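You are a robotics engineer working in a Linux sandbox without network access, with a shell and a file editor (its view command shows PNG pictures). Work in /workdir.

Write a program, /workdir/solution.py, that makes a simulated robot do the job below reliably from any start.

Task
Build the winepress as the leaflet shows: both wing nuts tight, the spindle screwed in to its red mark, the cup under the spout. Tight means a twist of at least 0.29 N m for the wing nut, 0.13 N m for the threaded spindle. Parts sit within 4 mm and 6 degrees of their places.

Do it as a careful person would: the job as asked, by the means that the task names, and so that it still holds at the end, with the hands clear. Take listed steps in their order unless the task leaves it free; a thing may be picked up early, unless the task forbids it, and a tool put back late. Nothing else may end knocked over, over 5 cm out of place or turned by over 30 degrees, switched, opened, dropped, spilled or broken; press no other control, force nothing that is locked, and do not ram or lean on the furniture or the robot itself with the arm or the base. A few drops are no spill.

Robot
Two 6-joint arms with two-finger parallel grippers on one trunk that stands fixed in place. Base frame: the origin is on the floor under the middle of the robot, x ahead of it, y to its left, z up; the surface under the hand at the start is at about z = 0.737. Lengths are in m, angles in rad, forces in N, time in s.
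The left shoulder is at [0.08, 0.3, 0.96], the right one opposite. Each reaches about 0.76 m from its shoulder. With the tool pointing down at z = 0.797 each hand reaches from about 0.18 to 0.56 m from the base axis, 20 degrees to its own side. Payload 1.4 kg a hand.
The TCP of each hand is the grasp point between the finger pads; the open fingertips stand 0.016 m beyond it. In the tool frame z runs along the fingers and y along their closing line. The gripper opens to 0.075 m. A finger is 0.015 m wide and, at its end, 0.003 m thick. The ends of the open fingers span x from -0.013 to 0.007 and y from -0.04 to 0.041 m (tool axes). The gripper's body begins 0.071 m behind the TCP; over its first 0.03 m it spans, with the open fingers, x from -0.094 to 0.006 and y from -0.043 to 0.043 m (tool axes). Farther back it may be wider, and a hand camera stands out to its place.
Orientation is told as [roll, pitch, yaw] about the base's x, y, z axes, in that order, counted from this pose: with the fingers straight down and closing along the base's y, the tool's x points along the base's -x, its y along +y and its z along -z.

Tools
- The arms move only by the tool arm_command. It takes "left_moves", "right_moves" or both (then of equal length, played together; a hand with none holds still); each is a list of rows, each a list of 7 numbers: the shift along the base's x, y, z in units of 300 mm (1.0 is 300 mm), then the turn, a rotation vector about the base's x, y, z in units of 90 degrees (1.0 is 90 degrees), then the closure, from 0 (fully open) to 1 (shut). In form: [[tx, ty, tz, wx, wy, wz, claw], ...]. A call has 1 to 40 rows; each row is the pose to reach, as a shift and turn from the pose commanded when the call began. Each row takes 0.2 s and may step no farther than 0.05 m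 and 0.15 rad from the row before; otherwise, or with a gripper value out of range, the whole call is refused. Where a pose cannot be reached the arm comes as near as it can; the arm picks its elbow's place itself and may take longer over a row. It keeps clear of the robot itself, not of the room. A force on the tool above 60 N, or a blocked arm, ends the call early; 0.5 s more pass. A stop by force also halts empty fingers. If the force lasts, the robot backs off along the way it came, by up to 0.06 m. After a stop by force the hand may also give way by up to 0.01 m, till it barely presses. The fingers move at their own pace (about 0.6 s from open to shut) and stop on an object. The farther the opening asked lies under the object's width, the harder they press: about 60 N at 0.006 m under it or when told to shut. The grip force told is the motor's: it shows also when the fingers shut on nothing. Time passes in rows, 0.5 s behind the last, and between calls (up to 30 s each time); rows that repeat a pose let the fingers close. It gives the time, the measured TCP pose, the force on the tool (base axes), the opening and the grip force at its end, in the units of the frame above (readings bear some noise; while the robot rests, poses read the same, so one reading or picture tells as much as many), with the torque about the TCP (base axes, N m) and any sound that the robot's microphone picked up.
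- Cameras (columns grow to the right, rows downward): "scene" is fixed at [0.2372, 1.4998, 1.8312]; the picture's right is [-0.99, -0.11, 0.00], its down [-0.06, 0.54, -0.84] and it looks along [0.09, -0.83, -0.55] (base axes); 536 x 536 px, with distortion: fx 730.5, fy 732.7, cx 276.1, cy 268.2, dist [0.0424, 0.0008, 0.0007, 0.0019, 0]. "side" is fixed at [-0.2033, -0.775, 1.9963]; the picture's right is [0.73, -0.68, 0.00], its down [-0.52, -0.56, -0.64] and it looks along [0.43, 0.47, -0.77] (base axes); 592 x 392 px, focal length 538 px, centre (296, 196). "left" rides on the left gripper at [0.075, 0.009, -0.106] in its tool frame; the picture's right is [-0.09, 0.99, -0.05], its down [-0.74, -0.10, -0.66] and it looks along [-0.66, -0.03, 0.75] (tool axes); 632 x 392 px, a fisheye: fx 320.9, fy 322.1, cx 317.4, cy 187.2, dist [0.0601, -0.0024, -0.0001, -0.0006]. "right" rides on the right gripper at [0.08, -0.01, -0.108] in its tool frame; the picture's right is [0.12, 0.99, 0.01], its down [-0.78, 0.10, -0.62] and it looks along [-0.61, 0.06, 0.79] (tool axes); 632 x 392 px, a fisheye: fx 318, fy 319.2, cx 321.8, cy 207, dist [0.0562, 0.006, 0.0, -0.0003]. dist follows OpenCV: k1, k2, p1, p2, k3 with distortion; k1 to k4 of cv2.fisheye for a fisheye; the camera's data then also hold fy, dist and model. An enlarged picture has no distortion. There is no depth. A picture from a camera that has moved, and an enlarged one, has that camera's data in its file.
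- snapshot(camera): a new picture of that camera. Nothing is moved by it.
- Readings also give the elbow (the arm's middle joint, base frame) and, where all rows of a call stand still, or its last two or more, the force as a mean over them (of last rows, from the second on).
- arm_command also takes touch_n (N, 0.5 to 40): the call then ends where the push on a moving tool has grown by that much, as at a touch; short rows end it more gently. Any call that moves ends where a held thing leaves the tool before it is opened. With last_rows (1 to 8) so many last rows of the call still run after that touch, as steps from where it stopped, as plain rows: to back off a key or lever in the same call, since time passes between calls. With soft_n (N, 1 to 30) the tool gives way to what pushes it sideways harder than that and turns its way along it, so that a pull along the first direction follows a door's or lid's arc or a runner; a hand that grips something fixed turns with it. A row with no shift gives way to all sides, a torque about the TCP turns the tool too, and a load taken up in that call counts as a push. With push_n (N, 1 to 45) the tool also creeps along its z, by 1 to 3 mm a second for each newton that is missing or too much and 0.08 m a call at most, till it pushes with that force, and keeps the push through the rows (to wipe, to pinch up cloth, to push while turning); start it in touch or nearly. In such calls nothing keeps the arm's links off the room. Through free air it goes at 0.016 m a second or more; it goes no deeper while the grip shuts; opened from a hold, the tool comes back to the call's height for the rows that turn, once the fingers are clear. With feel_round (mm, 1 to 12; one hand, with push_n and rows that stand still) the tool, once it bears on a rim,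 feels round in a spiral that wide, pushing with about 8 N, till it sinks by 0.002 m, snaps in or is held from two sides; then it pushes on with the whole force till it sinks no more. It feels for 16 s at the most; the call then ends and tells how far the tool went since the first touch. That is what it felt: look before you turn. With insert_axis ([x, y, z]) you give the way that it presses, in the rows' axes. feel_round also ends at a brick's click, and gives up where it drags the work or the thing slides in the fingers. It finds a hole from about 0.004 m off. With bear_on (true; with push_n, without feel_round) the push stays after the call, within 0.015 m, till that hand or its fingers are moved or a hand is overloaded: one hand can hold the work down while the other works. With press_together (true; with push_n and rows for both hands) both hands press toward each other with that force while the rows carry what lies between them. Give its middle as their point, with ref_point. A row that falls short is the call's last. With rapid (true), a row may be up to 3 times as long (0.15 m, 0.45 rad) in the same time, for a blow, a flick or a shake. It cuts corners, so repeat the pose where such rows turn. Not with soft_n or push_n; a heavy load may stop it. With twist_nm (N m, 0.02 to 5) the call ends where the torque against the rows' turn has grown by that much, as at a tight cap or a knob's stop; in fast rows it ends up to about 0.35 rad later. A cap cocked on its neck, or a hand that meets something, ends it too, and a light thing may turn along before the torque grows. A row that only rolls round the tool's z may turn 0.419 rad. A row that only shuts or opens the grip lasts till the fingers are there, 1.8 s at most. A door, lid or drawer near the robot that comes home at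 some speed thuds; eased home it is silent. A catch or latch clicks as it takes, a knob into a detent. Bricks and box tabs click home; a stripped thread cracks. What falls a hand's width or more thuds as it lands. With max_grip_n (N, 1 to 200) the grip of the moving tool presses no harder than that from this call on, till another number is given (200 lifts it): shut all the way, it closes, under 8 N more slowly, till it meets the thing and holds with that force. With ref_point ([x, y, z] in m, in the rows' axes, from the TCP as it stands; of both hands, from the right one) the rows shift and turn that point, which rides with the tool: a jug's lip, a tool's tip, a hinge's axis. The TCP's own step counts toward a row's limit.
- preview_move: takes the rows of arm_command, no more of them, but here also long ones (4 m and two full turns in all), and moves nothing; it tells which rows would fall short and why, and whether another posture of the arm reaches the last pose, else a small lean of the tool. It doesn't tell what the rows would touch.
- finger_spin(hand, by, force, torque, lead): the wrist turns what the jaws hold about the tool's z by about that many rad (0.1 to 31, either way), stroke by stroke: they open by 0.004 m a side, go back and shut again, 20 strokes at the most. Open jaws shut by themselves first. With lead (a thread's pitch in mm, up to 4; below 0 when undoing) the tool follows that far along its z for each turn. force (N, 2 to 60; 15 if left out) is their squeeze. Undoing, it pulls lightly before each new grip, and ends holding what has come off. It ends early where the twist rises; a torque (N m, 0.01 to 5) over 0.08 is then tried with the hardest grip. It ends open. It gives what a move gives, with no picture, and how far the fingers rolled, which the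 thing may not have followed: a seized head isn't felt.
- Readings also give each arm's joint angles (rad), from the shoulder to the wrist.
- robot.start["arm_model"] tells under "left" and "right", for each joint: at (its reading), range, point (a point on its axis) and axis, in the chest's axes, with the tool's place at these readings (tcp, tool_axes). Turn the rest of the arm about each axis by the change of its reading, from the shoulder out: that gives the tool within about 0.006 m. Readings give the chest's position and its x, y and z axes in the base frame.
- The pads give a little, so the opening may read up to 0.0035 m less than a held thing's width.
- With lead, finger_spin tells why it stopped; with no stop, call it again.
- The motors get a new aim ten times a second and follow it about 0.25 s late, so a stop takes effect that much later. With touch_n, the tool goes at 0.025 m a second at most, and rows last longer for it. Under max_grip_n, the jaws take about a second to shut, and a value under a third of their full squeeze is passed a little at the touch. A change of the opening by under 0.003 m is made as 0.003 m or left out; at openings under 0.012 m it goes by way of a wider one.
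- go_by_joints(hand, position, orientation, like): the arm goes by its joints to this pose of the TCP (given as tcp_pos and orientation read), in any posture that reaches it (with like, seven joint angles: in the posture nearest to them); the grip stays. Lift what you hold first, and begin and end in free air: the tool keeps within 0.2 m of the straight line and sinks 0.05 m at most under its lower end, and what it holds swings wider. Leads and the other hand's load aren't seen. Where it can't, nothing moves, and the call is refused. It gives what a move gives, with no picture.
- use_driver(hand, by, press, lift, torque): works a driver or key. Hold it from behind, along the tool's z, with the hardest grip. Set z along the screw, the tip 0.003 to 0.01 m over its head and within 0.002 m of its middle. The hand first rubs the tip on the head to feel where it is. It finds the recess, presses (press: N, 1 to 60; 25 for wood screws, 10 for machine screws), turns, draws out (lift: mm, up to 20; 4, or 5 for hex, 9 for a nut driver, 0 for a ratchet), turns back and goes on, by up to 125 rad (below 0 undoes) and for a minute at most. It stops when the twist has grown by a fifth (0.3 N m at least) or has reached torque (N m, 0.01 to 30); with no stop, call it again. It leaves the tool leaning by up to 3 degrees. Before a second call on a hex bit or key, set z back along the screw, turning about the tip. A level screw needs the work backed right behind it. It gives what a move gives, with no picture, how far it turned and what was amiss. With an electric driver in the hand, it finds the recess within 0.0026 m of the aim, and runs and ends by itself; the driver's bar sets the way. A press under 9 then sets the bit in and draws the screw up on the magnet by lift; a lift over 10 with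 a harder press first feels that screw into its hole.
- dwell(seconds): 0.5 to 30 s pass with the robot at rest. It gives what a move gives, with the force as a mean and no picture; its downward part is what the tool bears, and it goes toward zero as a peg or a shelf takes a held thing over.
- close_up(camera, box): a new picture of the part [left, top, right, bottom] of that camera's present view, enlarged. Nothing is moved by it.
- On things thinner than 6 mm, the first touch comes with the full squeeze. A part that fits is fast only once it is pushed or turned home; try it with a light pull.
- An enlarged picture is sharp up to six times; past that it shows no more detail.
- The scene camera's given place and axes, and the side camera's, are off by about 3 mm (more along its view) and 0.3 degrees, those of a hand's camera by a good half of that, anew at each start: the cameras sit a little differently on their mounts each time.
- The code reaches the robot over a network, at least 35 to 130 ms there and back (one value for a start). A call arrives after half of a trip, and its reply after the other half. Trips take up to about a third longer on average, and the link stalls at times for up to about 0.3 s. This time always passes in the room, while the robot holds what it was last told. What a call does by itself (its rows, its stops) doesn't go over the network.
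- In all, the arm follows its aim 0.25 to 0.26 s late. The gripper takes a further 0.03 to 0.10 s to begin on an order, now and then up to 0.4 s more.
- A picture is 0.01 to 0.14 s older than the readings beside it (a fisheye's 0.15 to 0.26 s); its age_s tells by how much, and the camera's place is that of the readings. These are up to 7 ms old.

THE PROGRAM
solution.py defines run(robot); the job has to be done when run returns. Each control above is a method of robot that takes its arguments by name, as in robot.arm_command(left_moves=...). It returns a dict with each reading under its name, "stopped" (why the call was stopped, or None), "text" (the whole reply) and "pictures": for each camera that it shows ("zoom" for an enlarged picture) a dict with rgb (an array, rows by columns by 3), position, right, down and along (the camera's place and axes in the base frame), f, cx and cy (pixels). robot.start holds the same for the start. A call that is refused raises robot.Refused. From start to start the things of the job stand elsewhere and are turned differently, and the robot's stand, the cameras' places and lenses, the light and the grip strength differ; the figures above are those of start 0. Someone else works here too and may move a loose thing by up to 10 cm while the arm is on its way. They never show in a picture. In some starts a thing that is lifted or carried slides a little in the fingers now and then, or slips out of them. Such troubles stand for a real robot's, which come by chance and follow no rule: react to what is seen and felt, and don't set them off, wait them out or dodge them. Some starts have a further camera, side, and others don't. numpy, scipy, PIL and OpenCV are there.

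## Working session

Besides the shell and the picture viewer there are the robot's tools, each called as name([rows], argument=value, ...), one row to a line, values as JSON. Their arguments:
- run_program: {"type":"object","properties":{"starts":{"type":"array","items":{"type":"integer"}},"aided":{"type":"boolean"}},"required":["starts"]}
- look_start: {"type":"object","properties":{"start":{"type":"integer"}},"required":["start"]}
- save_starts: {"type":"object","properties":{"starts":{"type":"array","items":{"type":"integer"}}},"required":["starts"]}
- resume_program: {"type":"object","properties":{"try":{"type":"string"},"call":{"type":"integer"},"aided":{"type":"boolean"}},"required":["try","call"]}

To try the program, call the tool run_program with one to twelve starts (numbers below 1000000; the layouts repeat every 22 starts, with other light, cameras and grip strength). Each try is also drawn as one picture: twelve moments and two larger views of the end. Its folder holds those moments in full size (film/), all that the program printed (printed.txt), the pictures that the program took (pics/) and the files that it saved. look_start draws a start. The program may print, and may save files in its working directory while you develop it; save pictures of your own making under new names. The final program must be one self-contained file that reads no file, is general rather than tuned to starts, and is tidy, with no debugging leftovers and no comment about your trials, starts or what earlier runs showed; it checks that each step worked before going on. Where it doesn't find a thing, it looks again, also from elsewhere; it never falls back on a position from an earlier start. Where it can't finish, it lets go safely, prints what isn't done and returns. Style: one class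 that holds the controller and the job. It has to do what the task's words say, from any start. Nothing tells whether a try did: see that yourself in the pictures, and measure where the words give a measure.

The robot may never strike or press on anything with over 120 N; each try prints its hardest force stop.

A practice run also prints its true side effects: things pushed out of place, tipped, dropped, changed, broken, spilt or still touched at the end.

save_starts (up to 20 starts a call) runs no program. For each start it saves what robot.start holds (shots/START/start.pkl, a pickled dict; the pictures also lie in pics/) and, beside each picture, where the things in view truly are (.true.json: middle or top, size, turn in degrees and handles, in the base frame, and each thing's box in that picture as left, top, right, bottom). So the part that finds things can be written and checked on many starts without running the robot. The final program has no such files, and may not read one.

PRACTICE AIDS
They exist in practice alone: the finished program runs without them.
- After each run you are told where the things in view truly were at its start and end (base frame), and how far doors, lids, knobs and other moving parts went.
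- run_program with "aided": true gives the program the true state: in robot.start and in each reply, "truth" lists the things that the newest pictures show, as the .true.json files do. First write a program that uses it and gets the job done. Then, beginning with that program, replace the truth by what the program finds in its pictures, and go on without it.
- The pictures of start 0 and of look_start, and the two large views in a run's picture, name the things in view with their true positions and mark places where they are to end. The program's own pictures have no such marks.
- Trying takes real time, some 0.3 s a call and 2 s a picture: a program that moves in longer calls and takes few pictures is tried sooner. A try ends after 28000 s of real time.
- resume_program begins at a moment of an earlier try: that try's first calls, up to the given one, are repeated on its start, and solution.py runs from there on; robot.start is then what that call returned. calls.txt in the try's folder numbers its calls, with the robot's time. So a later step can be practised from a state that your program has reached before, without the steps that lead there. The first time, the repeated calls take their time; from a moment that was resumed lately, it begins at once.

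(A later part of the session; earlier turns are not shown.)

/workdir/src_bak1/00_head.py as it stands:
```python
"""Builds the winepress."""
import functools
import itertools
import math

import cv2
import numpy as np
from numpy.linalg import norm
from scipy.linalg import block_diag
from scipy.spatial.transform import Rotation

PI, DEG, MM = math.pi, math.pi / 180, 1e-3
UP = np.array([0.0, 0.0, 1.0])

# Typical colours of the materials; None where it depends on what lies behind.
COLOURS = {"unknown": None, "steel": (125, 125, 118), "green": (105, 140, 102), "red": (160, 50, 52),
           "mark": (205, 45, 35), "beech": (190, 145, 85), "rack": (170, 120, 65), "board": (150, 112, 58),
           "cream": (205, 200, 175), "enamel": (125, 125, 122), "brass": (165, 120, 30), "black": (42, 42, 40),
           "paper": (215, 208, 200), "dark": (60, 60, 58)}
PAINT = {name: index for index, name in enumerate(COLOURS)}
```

View /workdir/tmp/m1.png

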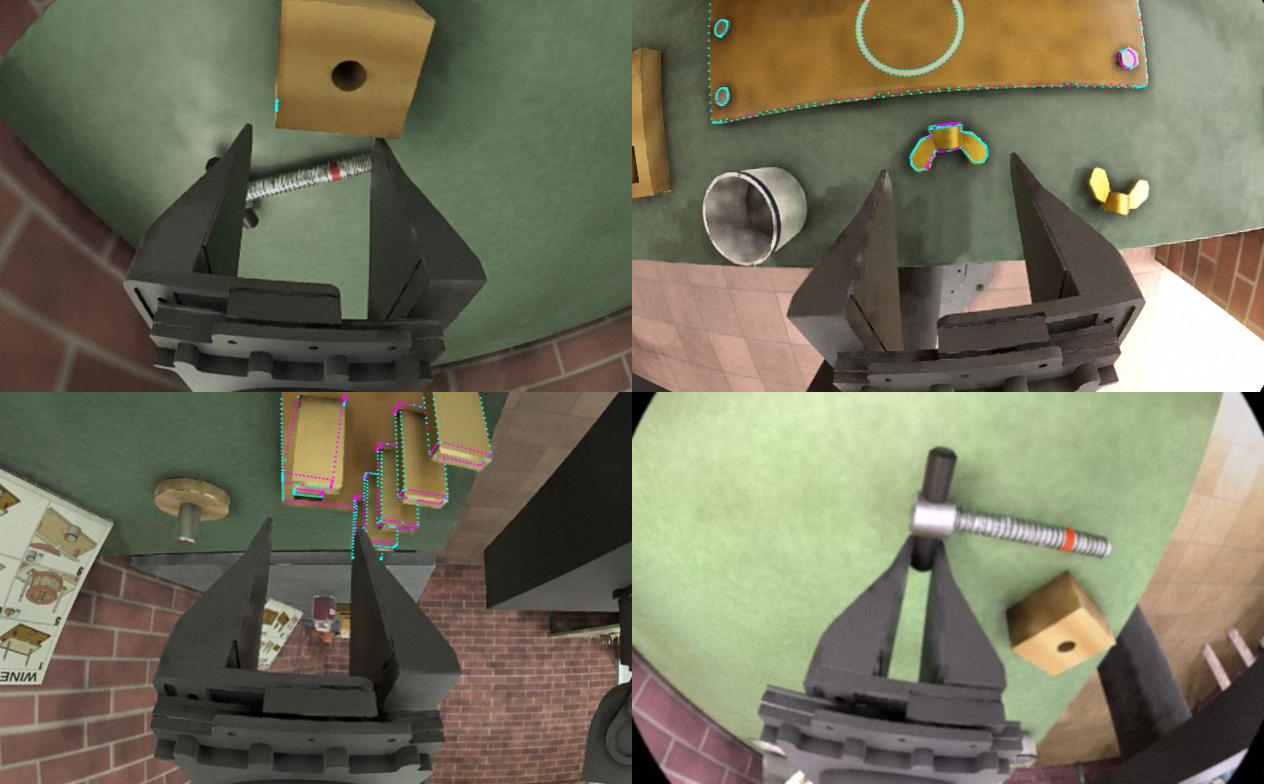

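```bash
cd /workdir
sed -n 1,10p src/30_vision.py; sed -n 270,348p src/30_vision.py; grep -n -A6 "^COLOURS" src/*.py | cut -d- -f3- | cut -c1-160; ls state runs/034_start14 | tr '\n' ' '
```

```text
# ---------------------------------------------------------------- pictures

def tone(rgb):
    """Log colour as (red against green, yellow against blue, brightness): light only shifts it."""
    logs = np.log(np.asarray(rgb, np.float32) + 10)
    return logs @ np.array([[1, 0.4, 0.12], [-1, 0.4, 0.12], [0, -0.8, 0.12]], np.float32)


TONES = np.array([tone(rgb) if rgb else np.full(3, np.nan) for rgb in COLOURS.values()])

class Chart:
    """The tones that several views show in the cells of a grid, at the table's height and in layers above it."""

    CELL, LAYER, CORNER, COUNTS = 0.004, 0.01, np.array([0.0, -1.0]), (280, 500)

    def __init__(self, views, level, hidden):
        cells = np.stack(np.mgrid[:9, :self.COUNTS[0], :self.COUNTS[1]], -1).reshape(-1, self.COUNTS[1], 3)
        points = np.dstack([cells[..., 1:] * self.CELL + self.CORNER, cells[..., 0] * self.LAYER + level])
        tones, total = 0, 0
        for view in views:
            coarse = np.stack(np.mgrid[2:view.size[1]:4, 2:view.size[0]:4][::-1], -1)
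            clear = np.isinf(cast(view.sees(hidden), view.eye, view.rays(coarse.reshape(-1, 2)))[0])
            clear = cv2.erode(clear.reshape(coarse.shape[:2]).astype(np.float32), np.ones((3, 3)))
            clear = cv2.resize(clear, tuple(view.size)) * (view.rgb.max(-1) > 6)
            clear *= np.clip(-cv2.blur(np.minimum(view.tones[..., 0], 0), (45, 45)) / 0.2, 0.3, 1) ** 2  # less in glare
            pixels = view.project(points)
            weight = view.sample(pixels, clear) * view.inside(pixels) * (0.5 / norm(points - view.eye, axis=-1)) ** 4
            seen = view.sample(pixels, view.tones)
            ground = seen[80:190, 120:360][weight[80:190, 120:360] > 0]
            if len(ground) > 300:
                green = np.median(ground[ground[:, 0] <= np.percentile(ground[:, 0], 60)], 0)
                tones, total = tones + (seen - green) * weight[..., None], total + weight
        shape = (9, *self.COUNTS, -1)
        self.tones, self.known = (tones / (total[..., None] + 1e-6)).reshape(shape), np.minimum(total / 0.03, 1).reshape(shape)
        self.places = points[:self.COUNTS[0]]
        self.green = (norm(self.tones[0], axis=-1) < 0.15) & (self.known[0, ..., 0] > 0.1)
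        self.open = np.ones(self.COUNTS, bool)  # the cells that are still to be searched

    def top(self):
        """Places on the green table top."""
        mask = cv2.morphologyEx(self.green.astype(np.uint8), cv2.MORPH_OPEN, np.ones((9, 9), np.uint8))
        _, labels, stats, middles = cv2.connectedComponentsWithStats(mask)
        large = (stats[:, cv2.CC_STAT_AREA] > 600) & (np.abs(middles[:, 0] * self.CELL + self.CORNER[1]) < 0.7)
        return self.places[large[labels] & (mask > 0)]

    def erase(self, cells):
        self.open &= ~cells
        self.known[:, cells] = 0

    def under(self, body, margin):
        """The cells that a body covers."""
        cells = norm(self.places - body.middle, axis=-1) < body.radius + margin
        cells[cells] = body.distance(self.places[cells] + 0.006 * UP, margin) < margin
        return cells

    def guesses(self, name, tipped, scale, count):
        """The likeliest (score, pose) pairs of a part that lies in the open cells."""
        part = Body(name, SHAPES[name], lying(name, tipped, scale), scale=scale)
        rng, skin = np.random.default_rng(0), part.skin(part.pose)
        points = rng.choice(skin[skin[:, 2] < 0.085], 150) + rng.normal(0, 0.005 + 0.08 * part.radius, (150, 3))
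        depth, paint, _ = cast([part], 5 * UP, unit(points - 5 * UP))
        low = depth > 4.905
        points, paint = points[low], paint[low]
        layers = np.round(np.clip((5 - depth[low]) / self.LAYER, 0, 8)).astype(int)
        due = TONES[np.where(paint > 0, paint, PAINT["green"])]
        # Beside the part, the table shows in at least one of the layers up to the part's height.
        greenest = norm(self.tones[:layers.max() + 1], axis=-1).argmin(0)[None, ..., None]
        seen = moments(self.tones, self.known)
        seen = np.r_[seen, np.take_along_axis(seen, greenest, 0)].reshape(-1, 5)
        layers[paint == 0] = 9
        stride = 1 + int(part.radius / 0.065)
        busy = cv2.blur(self.known[0, ..., 0] * ~self.green, (int(1.5 * part.radius / self.CELL),) * 2) > 0.03
        cells = np.argwhere((self.open & busy)[::stride, ::stride]) * stride
        period = PERIOD.get(name, PI)
        yaws = np.arange(0, period + 1e-6, np.clip(0.012 / part.radius, 0.12, 0.5)) - period / 2
        scores, strides = np.zeros((len(yaws), len(cells))), np.array([self.COUNTS[1], 1])
        for row, yaw in enumerate(yaws):
            steps = np.round(carry(turn(z=yaw), points)[:, :2] / self.CELL).astype(int) @ strides
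            pattern = seen.take((cells @ strides)[:, None] + steps + layers * self.green.size, 0, mode="clip")
            on, beside = [(points_of / points_of.sum()).astype(np.float32) @ pattern for points_of in (paint > 0, paint == 0)]
            scores[row] = (agreement(pattern, due) * (on[:, 4] * beside[:, 4]) ** 0.3
                           - 0.5 * norm(beside[:, :2], axis=1) / (beside[:, 4] + 1e-3))
        found = []
        while len(found) < count and scores.size and scores.max() > 0.1:
            row, best = np.unravel_index(scores.argmax(), scores.shape)
            found.append((scores.max(), pose(self.places[tuple(cells[best])]) @ turn(z=yaws[row]) @ part.local))
            near = norm(cells - cells[best], axis=1) * self.CELL < 0.01 + 0.4 * part.radius
            scores[np.ix_(np.abs(wrap(yaws - yaws[row], period + 1e-6)) <= period / 8, near)] = 0
        return found
src/00_head.py:18:COLOURS = {"unknown": None, "steel": (125, 125, 118), "green": (105, 140, 102), "red": (160, 50, 52),
           "mark": (205, 45, 35), "beech": (190, 145, 85), "rack": (170, 120, 65), "board": (150, 112, 58),
           "cream": (205, 200, 175), "enamel": (125, 125, 122), "brass": (165, 120, 30), "black": (42, 42, 40),
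           "paper": (215, 208, 200), "dark": (60, 60, 58)}
PAINT = {name: index for index, name in enumerate(COLOURS)}
runs/034_start14: calls.txt cp_26.pkl cp_28.pkl film film.png log.txt pics printed.txt solution.py  state: survey0.pkl survey1.pkl survey10.pkl survey11.pkl survey12.pkl survey13.pkl survey14.pkl survey15.pkl survey16.pkl survey17.pkl survey2.pkl survey3.pkl survey4.pkl survey5.pkl survey6.pkl survey7.pkl survey8.pkl survey9.pkl 
```

```bash
cd /workdir && wc -l src/*.py && cat src/00_head.py src/10_geometry.py src/20_parts.py
```

```text
    22 src/00_head.py
   259 src/10_geometry.py
   126 src/20_parts.py
   348 src/30_vision.py
   216 src/40_arm.py
    80 src/45_grips.py
   168 src/50_motion.py
   215 src/60_seeing.py
   217 src/70_handling.py
   115 src/75_placing.py
    97 src/80_screwing.py
   116 src/90_job.py
  1979 total
"""Builds the winepress."""
import contextlib
import dataclasses
import functools
import itertools
import math

import cv2
import numpy as np
from numpy.linalg import norm
from scipy.linalg import block_diag
from scipy.spatial.transform import Rotation

PI, DEG, MM = math.pi, math.pi / 180, 1e-3
UP = np.array([0.0, 0.0, 1.0])

# Typical colours of the materials; None where it depends on what lies behind.
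COLOURS = {"unknown": None, "steel": (125, 125, 118), "green": (105, 140, 102), "red": (160, 50, 52),
           "mark": (205, 45, 35), "beech": (190, 145, 85), "rack": (170, 120, 65), "board": (150, 112, 58),
           "cream": (205, 200, 175), "enamel": (125, 125, 122), "brass": (165, 120, 30), "black": (42, 42, 40),
           "paper": (215, 208, 200), "dark": (60, 60, 58)}
PAINT = {name: index for index, name in enumerate(COLOURS)}
# ---------------------------------------------------------------- poses

def rot(vector):
    """Rotation matrix of a rotation vector."""
    return cv2.Rodrigues(np.asarray(vector, float))[0]


def rotvec(matrix):
    """Rotation vector of a rotation matrix."""
    skew = np.array([matrix[2, 1] - matrix[1, 2], matrix[0, 2] - matrix[2, 0], matrix[1, 0] - matrix[0, 1]]) / 2
    sine, cosine = norm(skew), (matrix[0, 0] + matrix[1, 1] + matrix[2, 2] - 1) / 2
    if cosine < -0.99:
        return Rotation.from_matrix(matrix[:3, :3]).as_rotvec()
    return skew * (math.atan2(sine, cosine) / sine if sine > 1e-12 else 1.0)


def pose(at=(0, 0, 0), axes=None):
    """4x4 pose from a place and a rotation matrix."""
    result = np.eye(4)
    result[:3, 3] = at
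    if axes is not None:
        result[:3, :3] = axes
    return result


def turn(x=0.0, y=0.0, z=0.0):
    """Pose that only turns, by a rotation vector."""
    return pose(axes=rot([x, y, z]))


def inv(frame):
    return pose(-frame[:3, :3].T @ frame[:3, 3], frame[:3, :3].T)


def carry(frame, points):
    """Points given in a frame, expressed in the frame's parent."""
    return np.asarray(points) @ frame[:3, :3].T + frame[:3, 3]


def shifted(frame, by):
    return pose(frame[:3, 3] + by, frame[:3, :3])


def nudged(frame, twist):
    """The frame after a small shift and turn along its own axes."""
    return frame @ pose(twist[:3], rot(twist[3:]))


def offset(frame, other):
    """The shift and turn, in the frame's own axes, that lead to the other frame."""
    step = inv(frame) @ other
    return np.r_[step[:3, 3], rotvec(step)]


def swung(frame, point, angle):
    """The frame after a turn about the upright through a point."""
    return pose(point) @ turn(z=angle) @ pose(-point) @ frame


def line(first, last, step):
    """Poses from just after the first up to the last, at most a step (m) or a matching turn apart."""
    twist = offset(first, last)
    count = int(max(norm(twist[:3]) / step, norm(twist[3:]) / min(0.145, 8 * step))) + 1
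    return [nudged(first, twist * (k + 1) / count) for k in range(count)]


def unit(vector):
    return vector / (norm(vector, axis=-1, keepdims=True) + 1e-12)


def wrap(angle, period=2 * PI):
    return (angle + period / 2) % period - period / 2


def heading(vector):
    return math.atan2(vector[1], vector[0])


# ---------------------------------------------------------------- shapes (in millimetres)

class Solid:
    """A convex piece of a shape, or a hole in it: bounding planes and sampled sharp edges."""

    def __init__(self, colour, foot, head, z0, z1, frame=None, radii=None, rims=(True, True)):
        self.colour, self.radii, self.span = colour, radii, (z0, z1)
        self.frame = np.eye(4) if frame is None else frame
        low, high = np.c_[foot, np.full(len(foot), z0)], np.c_[head, np.full(len(head), z1)]
        sides = unit(np.cross(np.roll(low, -1, 0) - low, high - low))
        self.normals = np.r_[sides, [-UP, UP]] @ self.frame[:3, :3].T
        self.levels = np.sum(self.normals * carry(self.frame, np.r_[low, low[:1], high[:1]]), 1)
        self.corners = carry(self.frame, np.r_[low, high])
        edges = [np.zeros((0, 6))]
        for ring, sharp in zip((low, high), rims):
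            if sharp and radii:
                edges.append(self.circle(norm(ring[0, :2]), ring[0, 2]))
            elif sharp:
                edges += map(self.line, ring, np.roll(ring, -1, 0))
        if not radii:
            edges += map(self.line, low, high)
        self.edges = self.placed(np.vstack(edges))

    @staticmethod
    def line(first, last):
        length = norm(last - first)
        count = int(1.73 * length ** 0.6) + 1
        parts = (np.arange(count)[:, None] + 0.5) / count
        return np.c_[first + parts * (last - first), np.tile(unit(last - first), (count, 1))]

    @staticmethod
    def circle(radius, z):
        angle = np.linspace(0, 2 * PI, int(9.7 * radius ** 0.6), endpoint=False)
        cos, sin, zero = np.cos(angle), np.sin(angle), 0 * angle
        return np.c_[radius * cos, radius * sin, zero + z, -sin, cos, zero]

    def placed(self, edges):
        return np.c_[carry(self.frame, edges[:, :3]), edges[:, 3:] @ self.frame[:3, :3].T]

    def contour(self, eye):
        """Points and directions of the two lines at which a round side turns away from the eye."""
        eye = carry(inv(self.frame), eye)
        (r0, r1), (z0, z1) = self.radii, self.span
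        cosine = (r0 + (r1 - r0) * (eye[2] - z0) / (z1 - z0)) / (norm(eye[:2]) + 1e-9)
        if abs(cosine) > 0.95 or z1 - z0 < 2:
            return np.zeros((0, 6))
        lines = []
        for angle in heading(eye) + np.array([1, -1]) * math.acos(cosine):
            out = np.array([math.cos(angle), math.sin(angle), 0])
            lines.append(self.line(r0 * out + z0 * UP, r1 * out + z1 * UP))
        return self.placed(np.vstack(lines))


def rectangle(x, y):
    """Corners of a rectangle; x and y are each a half width or a pair of bounds."""
    (x0, x1), (y0, y1) = [(-side, side) if np.isscalar(side) else sorted(side) for side in (x, y)]
    return [(x0, y0), (x1, y0), (x1, y1), (x0, y1)]


def box(colour, x, y, z, frame=None, **more):
    return Solid(colour, rectangle(x, y), rectangle(x, y), *z, frame, **more)


def rod(colour, radius, z, frame=None, **more):
    """A cylinder, or with two radii a cone, along z."""
    radii = (radius, radius) if np.isscalar(radius) else radius
    angle = np.linspace(0, 2 * PI, 12 if radii[0] < 15 else 36, endpoint=False)
    circle = np.c_[np.cos(angle), np.sin(angle)]
    return Solid(colour, radii[0] * circle, radii[1] * circle, *z, frame, radii, **more)


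class Shape:
    """A union of convex solids, less holes."""

    def __init__(self, solids, holes=()):
        self.solids, self.holes = list(solids), list(holes)
        pieces = self.solids + self.holes
        self.normals = np.vstack([piece.normals for piece in pieces]).astype(np.float32)
        self.levels = np.concatenate([piece.levels for piece in pieces]).astype(np.float32)
        self.firsts = np.cumsum([0] + [len(piece.levels) for piece in pieces[:-1]])
        self.outward = np.concatenate([np.full(len(piece.levels), 1 if piece in self.solids else -1, np.float32)
                                       for piece in pieces])
        self.colours = np.array([PAINT[solid.colour] for solid in self.solids])
        self.edges = np.vstack([piece.edges for piece in pieces])
        self.corners = np.vstack([solid.corners for solid in self.solids])
        skin = np.vstack([np.linspace(*np.split(solid.corners, 2), 7).reshape(-1, 3) for solid in self.solids]
                         + [solid.edges[:, :3] for solid in self.solids])
        self.skin = skin[np.unique(np.round(skin / 12), axis=0, return_index=True)[1]]
        self.low, self.high = self.corners.min(0), self.corners.max(0)
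        self.middle = (self.low + self.high) / 2
        self.radius = norm(self.corners - self.middle, axis=1).max()

    def cast(self, eye, rays, shrink):
        """For each ray: how far it goes to the surface, the colour there and which face it meets."""
        room = self.levels - shrink * self.outward - self.normals @ eye.astype(np.float32)
        rate = rays.astype(np.float32) @ self.normals.T
        rate[rate == 0] = 1e-9
        reach = room / rate
        fronts = np.where(rate < 0, reach, -np.inf)
        enter = np.maximum.reduceat(fronts, self.firsts, 1)
        leave = np.minimum.reduceat(np.where(rate > 0, reach, np.inf), self.firsts, 1)
        count = len(self.solids)
        hit = enter[:, :count]
        for hole in range(count, len(self.firsts)):
            hit = np.where((enter[:, [hole]] <= hit + 0.02) & (hit < leave[:, [hole]]), leave[:, [hole]], hit)
        hit = np.where((hit < leave[:, :count] - 0.02) & (hit > 0), hit, np.inf)
        depth = hit.min(1)
        face = np.abs(reach - np.minimum(depth, 1e9)[:, None]).argmin(1)
        return depth, self.colours[hit.argmin(1)], self.normals[face] * self.outward[face, None]

    def distance(self, points):
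        """A lower bound of each point's distance from the shape; negative inside."""
        beyond = points.astype(np.float32) @ self.normals.T - self.levels
        beyond[:, (self.outward < 0) & (np.abs(self.normals[:, 2]) > 0.99)] = -np.inf  # holes count as open at both ends
        outside = np.maximum.reduceat(beyond, self.firsts, 1)
        nearest = outside[:, :len(self.solids)].min(1)
        return np.maximum(nearest, -outside[:, len(self.solids):].min(1)) if self.holes else nearest


class Body:
    """Something with a pose, given in the frame of its parent if it has one."""

    def __init__(self, name, shape=None, local=None, parent=None, scale=MM):
        self.name, self.shape, self.parent, self.scale = name, shape, parent, scale
        self.local = np.eye(4) if local is None else local

    @property
    def pose(self):
        return self.local if self.parent is None else self.parent.pose @ self.local

    @property
    def at(self):
        return self.pose[:3, 3]

    @property
    def middle(self):
        return self.point(self.shape.middle)

    @property
    def radius(self):
        return self.shape.radius * self.scale

    def point(self, millimetres):
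        return carry(self.pose, np.asarray(millimetres) * self.scale)

    def spot(self, x, y, z, yaw=0.0):
        """A frame that is fixed to the body, at a place given in its millimetres."""
        return Body("spot", None, pose(np.array([x, y, z]) * self.scale) @ turn(z=yaw), self)

    def attach(self, parent):
        """Changes the parent and keeps the place."""
        self.local = self.pose if parent is None else inv(parent.pose) @ self.pose
        self.parent = parent

    def skin(self, frame):
        """Points all over the body, if it stood at the frame."""
        return carry(frame, self.shape.skin * self.scale)

    def distance(self, points, within=0.06):
        """How far points are from the body; beyond the given distance only from the box around it."""
        local = carry(inv(self.pose), points) / self.scale
        result = np.maximum(self.shape.low - local, local - self.shape.high).max(1)
        near = result * self.scale < within
        if near.any():
            result[near] = self.shape.distance(local[near])
        return result * self.scale


def cast(bodies, eye, rays, shrink=0.0):
    """What rays from the eye meet first: depth, index of the colour and surface normal."""
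    depth, colour, normal = np.full(len(rays), np.inf), np.zeros(len(rays), int), np.zeros((len(rays), 3))
    for body in bodies:
        aimed = np.flatnonzero(norm(np.cross(rays, body.middle - eye), axis=1) < body.radius)
        if len(aimed):
            frame = body.pose
            far, paint, facing = body.shape.cast(carry(inv(frame), eye) / body.scale,
                                                 rays[aimed] @ frame[:3, :3], shrink)
            first = far * body.scale < depth[aimed]
            depth[aimed[first]], colour[aimed[first]] = far[first] * body.scale, paint[first]
            normal[aimed[first]] = facing[first] @ frame[:3, :3].T
    return depth, colour, normal
# ---------------------------------------------------------------- the kit (in millimetres, at its nominal size)

BOARD_TOP, TRAY_TOP, SHOULDER, STUD_TOP, POST_Y, CUP_X = 11.5, 61.8, 185.0, 211.5, 92.0, -122.0
SLOT_RADIUS, SLOT_FLOOR, FOOT_HEIGHT, STAVE_LENGTH = 56.0, 4.0, 18.0, 75.0
CONE_TOP, TOP_HEIGHT, GROOVE = 84.0, 15.2, 9.0
BEAM_HEIGHT, BUSH_TOP, RED_MARK, HANDLE_Z = 13.7, 23.8, 25.0, 94.0
RACK_PLACES = [(x, y, 6.0) for x in (-30, 30) for y in (-90, -45, 0, 45, 90)]
TOP_RIM, NO_RIMS = {"rims": (False, True)}, {"rims": (False, False)}


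def press_shape():
    """Board, tray and posts. The origin is on the table, under the middle of the tray; the spout points to -x."""
    solids = [box("board", (-159.5, 93.8), 134.3, (0, BOARD_TOP)),
              rod("board", 26.3, (0, BOARD_TOP + 0.2), pose((CUP_X, 0, 0)), **TOP_RIM),
              rod("cream", 29.2, (0, BOARD_TOP + 0.1), pose((CUP_X, 0, 0)), **TOP_RIM),
              box("cream", 85, 125, (58, TRAY_TOP), rims=(True, False)),
              box("cream", (81.5, 85), 125, (TRAY_TOP, 70), **TOP_RIM),
              box("cream", (-105.8, -85), 11.2, (58, TRAY_TOP))]
    for side in (1, -1):
        post = pose((0, side * POST_Y, 0))
        solids += [box("cream", 85, (side * 121.5, side * 125), (TRAY_TOP, 70), **TOP_RIM),
                   box("cream", (-85, -81.5), (side * 11.2, side * 125), (TRAY_TOP, 70), **TOP_RIM),
                   box("cream", (-105.8, -81.5), (side * 7.8, side * 11.2), (TRAY_TOP, 70), **TOP_RIM),
                   rod("steel", 10, (TRAY_TOP, 74), post, rims=(True, False)),
                   rod("steel", (10, 6), (74, 84), post, **NO_RIMS),
                   rod("steel", 6, (84, SHOULDER), post, **TOP_RIM),
                   rod("steel", 3.9, (SHOULDER, STUD_TOP), post, **TOP_RIM)]
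        solids += [rod("mark", (11.5, 8), (BOARD_TOP, 58), pose((x, side * 105, 0))) for x in (65, -65)]
        solids += [rod("steel", 5.3, (BOARD_TOP, 15.3), pose((x, side * 120, 0)), **TOP_RIM) for x in (-145.2, -100.2)]
    return Shape(solids)


def slot_frame(index):
    """A slot's floor in the foot ring: x runs along the slot, y outward."""
    return turn(z=index * 36 * DEG) @ pose((0, SLOT_RADIUS, SLOT_FLOOR))


def foot_shape():
    solids = [rod("red", 68.6, (0, FOOT_HEIGHT))]
    for end in (1, -1):
        solids += [box("red", (end * 64, end * 100.7), (side * 11.1, side * 16.8), (0, 11.7)) for side in (1, -1)]
        solids.append(box("red", (end * 64, end * 81), 11.1, (0, 11.7)))
    slots = [box("red", 13.3, 5.3, (0, FOOT_HEIGHT - SLOT_FLOOR), slot_frame(k), **TOP_RIM) for k in range(10)]
    return Shape(solids, [rod("red", 46.3, (0, FOOT_HEIGHT))] + slots)


def nut_shape():
    wing = [(6.5, 4), (14.2, 6), (20.8, 14), (20.8, 18.8), (18, 22), (13, 21.5), (6.5, 12)]
    wings = [Solid("brass", wing, wing, -2, 2, turn(z=angle) @ turn(x=PI / 2)) for angle in (0, PI)]
    return Shape([rod("brass", (8.8, 7), (0, 12.5))] + wings, [rod("brass", 4.1, (0, 12.5))])


def spindle_shape():
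    return Shape([rod("steel", 5.85, (0, RED_MARK), rims=(True, False)), rod("mark", 6, (RED_MARK, 29.8)),
                  rod("steel", 5.85, (29.8, 85), **NO_RIMS), rod("steel", 10, (85, 101.3)),
                  rod("black", 5.8, (-28.2, 28.2), pose((0, 0, HANDLE_Z)) @ turn(y=PI / 2))])


SHAPES = {
    "press": press_shape(), "foot ring": foot_shape(), "wing nut": nut_shape(), "spindle": spindle_shape(),
    "stave": Shape([box("beech", 13, 5, (0.4, STAVE_LENGTH - 0.4))]),
    "rack": Shape([box("rack", 55, 112, (0, 20))],
                  [box("rack", 14, 6, (0, 14), pose(place), **TOP_RIM) for place in RACK_PLACES]),
    "full rack": Shape([box("rack", 55, 112, (0, 20))]
                       + [box("beech", 13, 5, (0, STAVE_LENGTH), pose(place), **TOP_RIM) for place in RACK_PLACES]),
    "top ring": Shape([rod("red", 68.5, (0, 15.2))], [rod("red", 46.4, (0, 15.2))]),
    "plate": Shape([rod("beech", 43.9, (0, 15.5)), rod("steel", 12.9, (15.5, 58))]),
    "beam": Shape([box("red", 107.9, 13.9, (0, 13.6)), rod("brass", 13.3, (13.6, 23.8))],
                  [rod("red", 7.6, (0, 23.8))] + [rod("red", 4.4, (0, 13.6), pose((x, 0, 0))) for x in (POST_Y, -POST_Y)]),
    "cup": Shape([rod("enamel", (23.9, 26), (0, 41.6))], [rod("enamel", 23.8, (3, 41.6), **TOP_RIM)]),
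    "block": Shape([box("rack", 28, 28, (0, 36))]),
    "leaflet": Shape([Solid("paper", *[[(0, 0), (215, 0), (160, 278)]] * 2, -223, 223, turn(x=PI / 2))]),
    "table": Shape([box("green", (-260, 400), 640, (-30, 0))]),
    "trunk": Shape([box("dark", (-200, 178), 450, (-900, -97)), rod("dark", 50, (-110, 900), pose((-50, 0, 0)))]
                   + [rod("dark", 68, (-110, 50), pose((60, y, 0))) for y in (300, -300)]),
}

COUNTS = {"stave": 10, "wing nut": 2}

# How far (degrees) a part's axis may be tipped as it lies on the table, and over how much of a turn to look for it.
TIPPED = {"wing nut": (98, 116, 0), "spindle": (87.3,), "stave": (90, 0), "block": (0, 90)}
PERIOD = {"press": PI / 2, "leaflet": PI / 2, "top ring": 0, "plate": 0, "cup": 0, "wing nut": 2 * PI, "spindle": 2 * PI}


def lying(name, tipped, scale):
    """The pose of a part that lies on the table with its middle over the origin."""
    frame = turn(x=tipped * DEG)
    middle = carry(frame, SHAPES[name].middle) * (name != "leaflet")
    return shifted(frame, -scale * np.r_[middle[:2], carry(frame, SHAPES[name].corners)[:, 2].min()])


# ---------------------------------------------------------------- the gripper (in millimetres, tool axes)

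# Sections of a finger: z, its span along x, and how far its inner and outer faces lie beyond the opening.
FINGER = [(16, -5, 4.9, 0, 2.9), (-9, -28, 5.2, 0.6, 7.1), (-42, -57.5, 5.6, 2.7, 20.2), (-54, -80, 5.8, 3.4, 24.8),
          (-66, -94, 6, 4, 26)]


def finger_solids(opening, sections=FINGER):
    solids = []
    for side in (1, -1):
        cuts = [rectangle((x0, x1), (side * (opening / 2 + inner), side * (opening / 2 + outer)))
                for _, x0, x1, inner, outer in sections]
        solids += [Solid("dark", cuts[k + 1], cuts[k], sections[k + 1][0], sections[k][0], rims=(False, k == 0))
                   for k in range(len(sections) - 1)]
    return solids


@functools.lru_cache(None)
def gripper_shape(opening):
    return Shape(finger_solids(opening) + [box("dark", (-94, 6), 43, (-87, -66)),
                                           rod("dark", 29, (-200, -87), pose((-44, 0, 0)))])


@functools.lru_cache(None)
def gripper_balls(opening):
    """Balls (x, y, z, radius; in metres) that fill the gripper."""
    balls, sections = [], np.array(FINGER[::-1])
    for z in (14.6, 10.5, 6, 0, -8, -18, -32, -52):
        x0, x1, inner, outer = [np.interp(z, sections[:, 0], column) for column in sections[:, 1:].T]
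        radius = (outer - inner) / 2
        balls += [(x, side * (opening / 2 + inner + radius), z, radius)
                  for x in np.linspace(x0 + radius, x1 - radius, 4) for side in (1, -1)]
    balls += [(x, y, -76, 14) for x in (-82, -56, -30, -6) for y in (-31, 0, 31)]
    balls += [(-44, 0, z, 32) for z in (-105, -140, -175)] + [(-78, 0, -100, 17)]
    return np.array(balls) * MM
```

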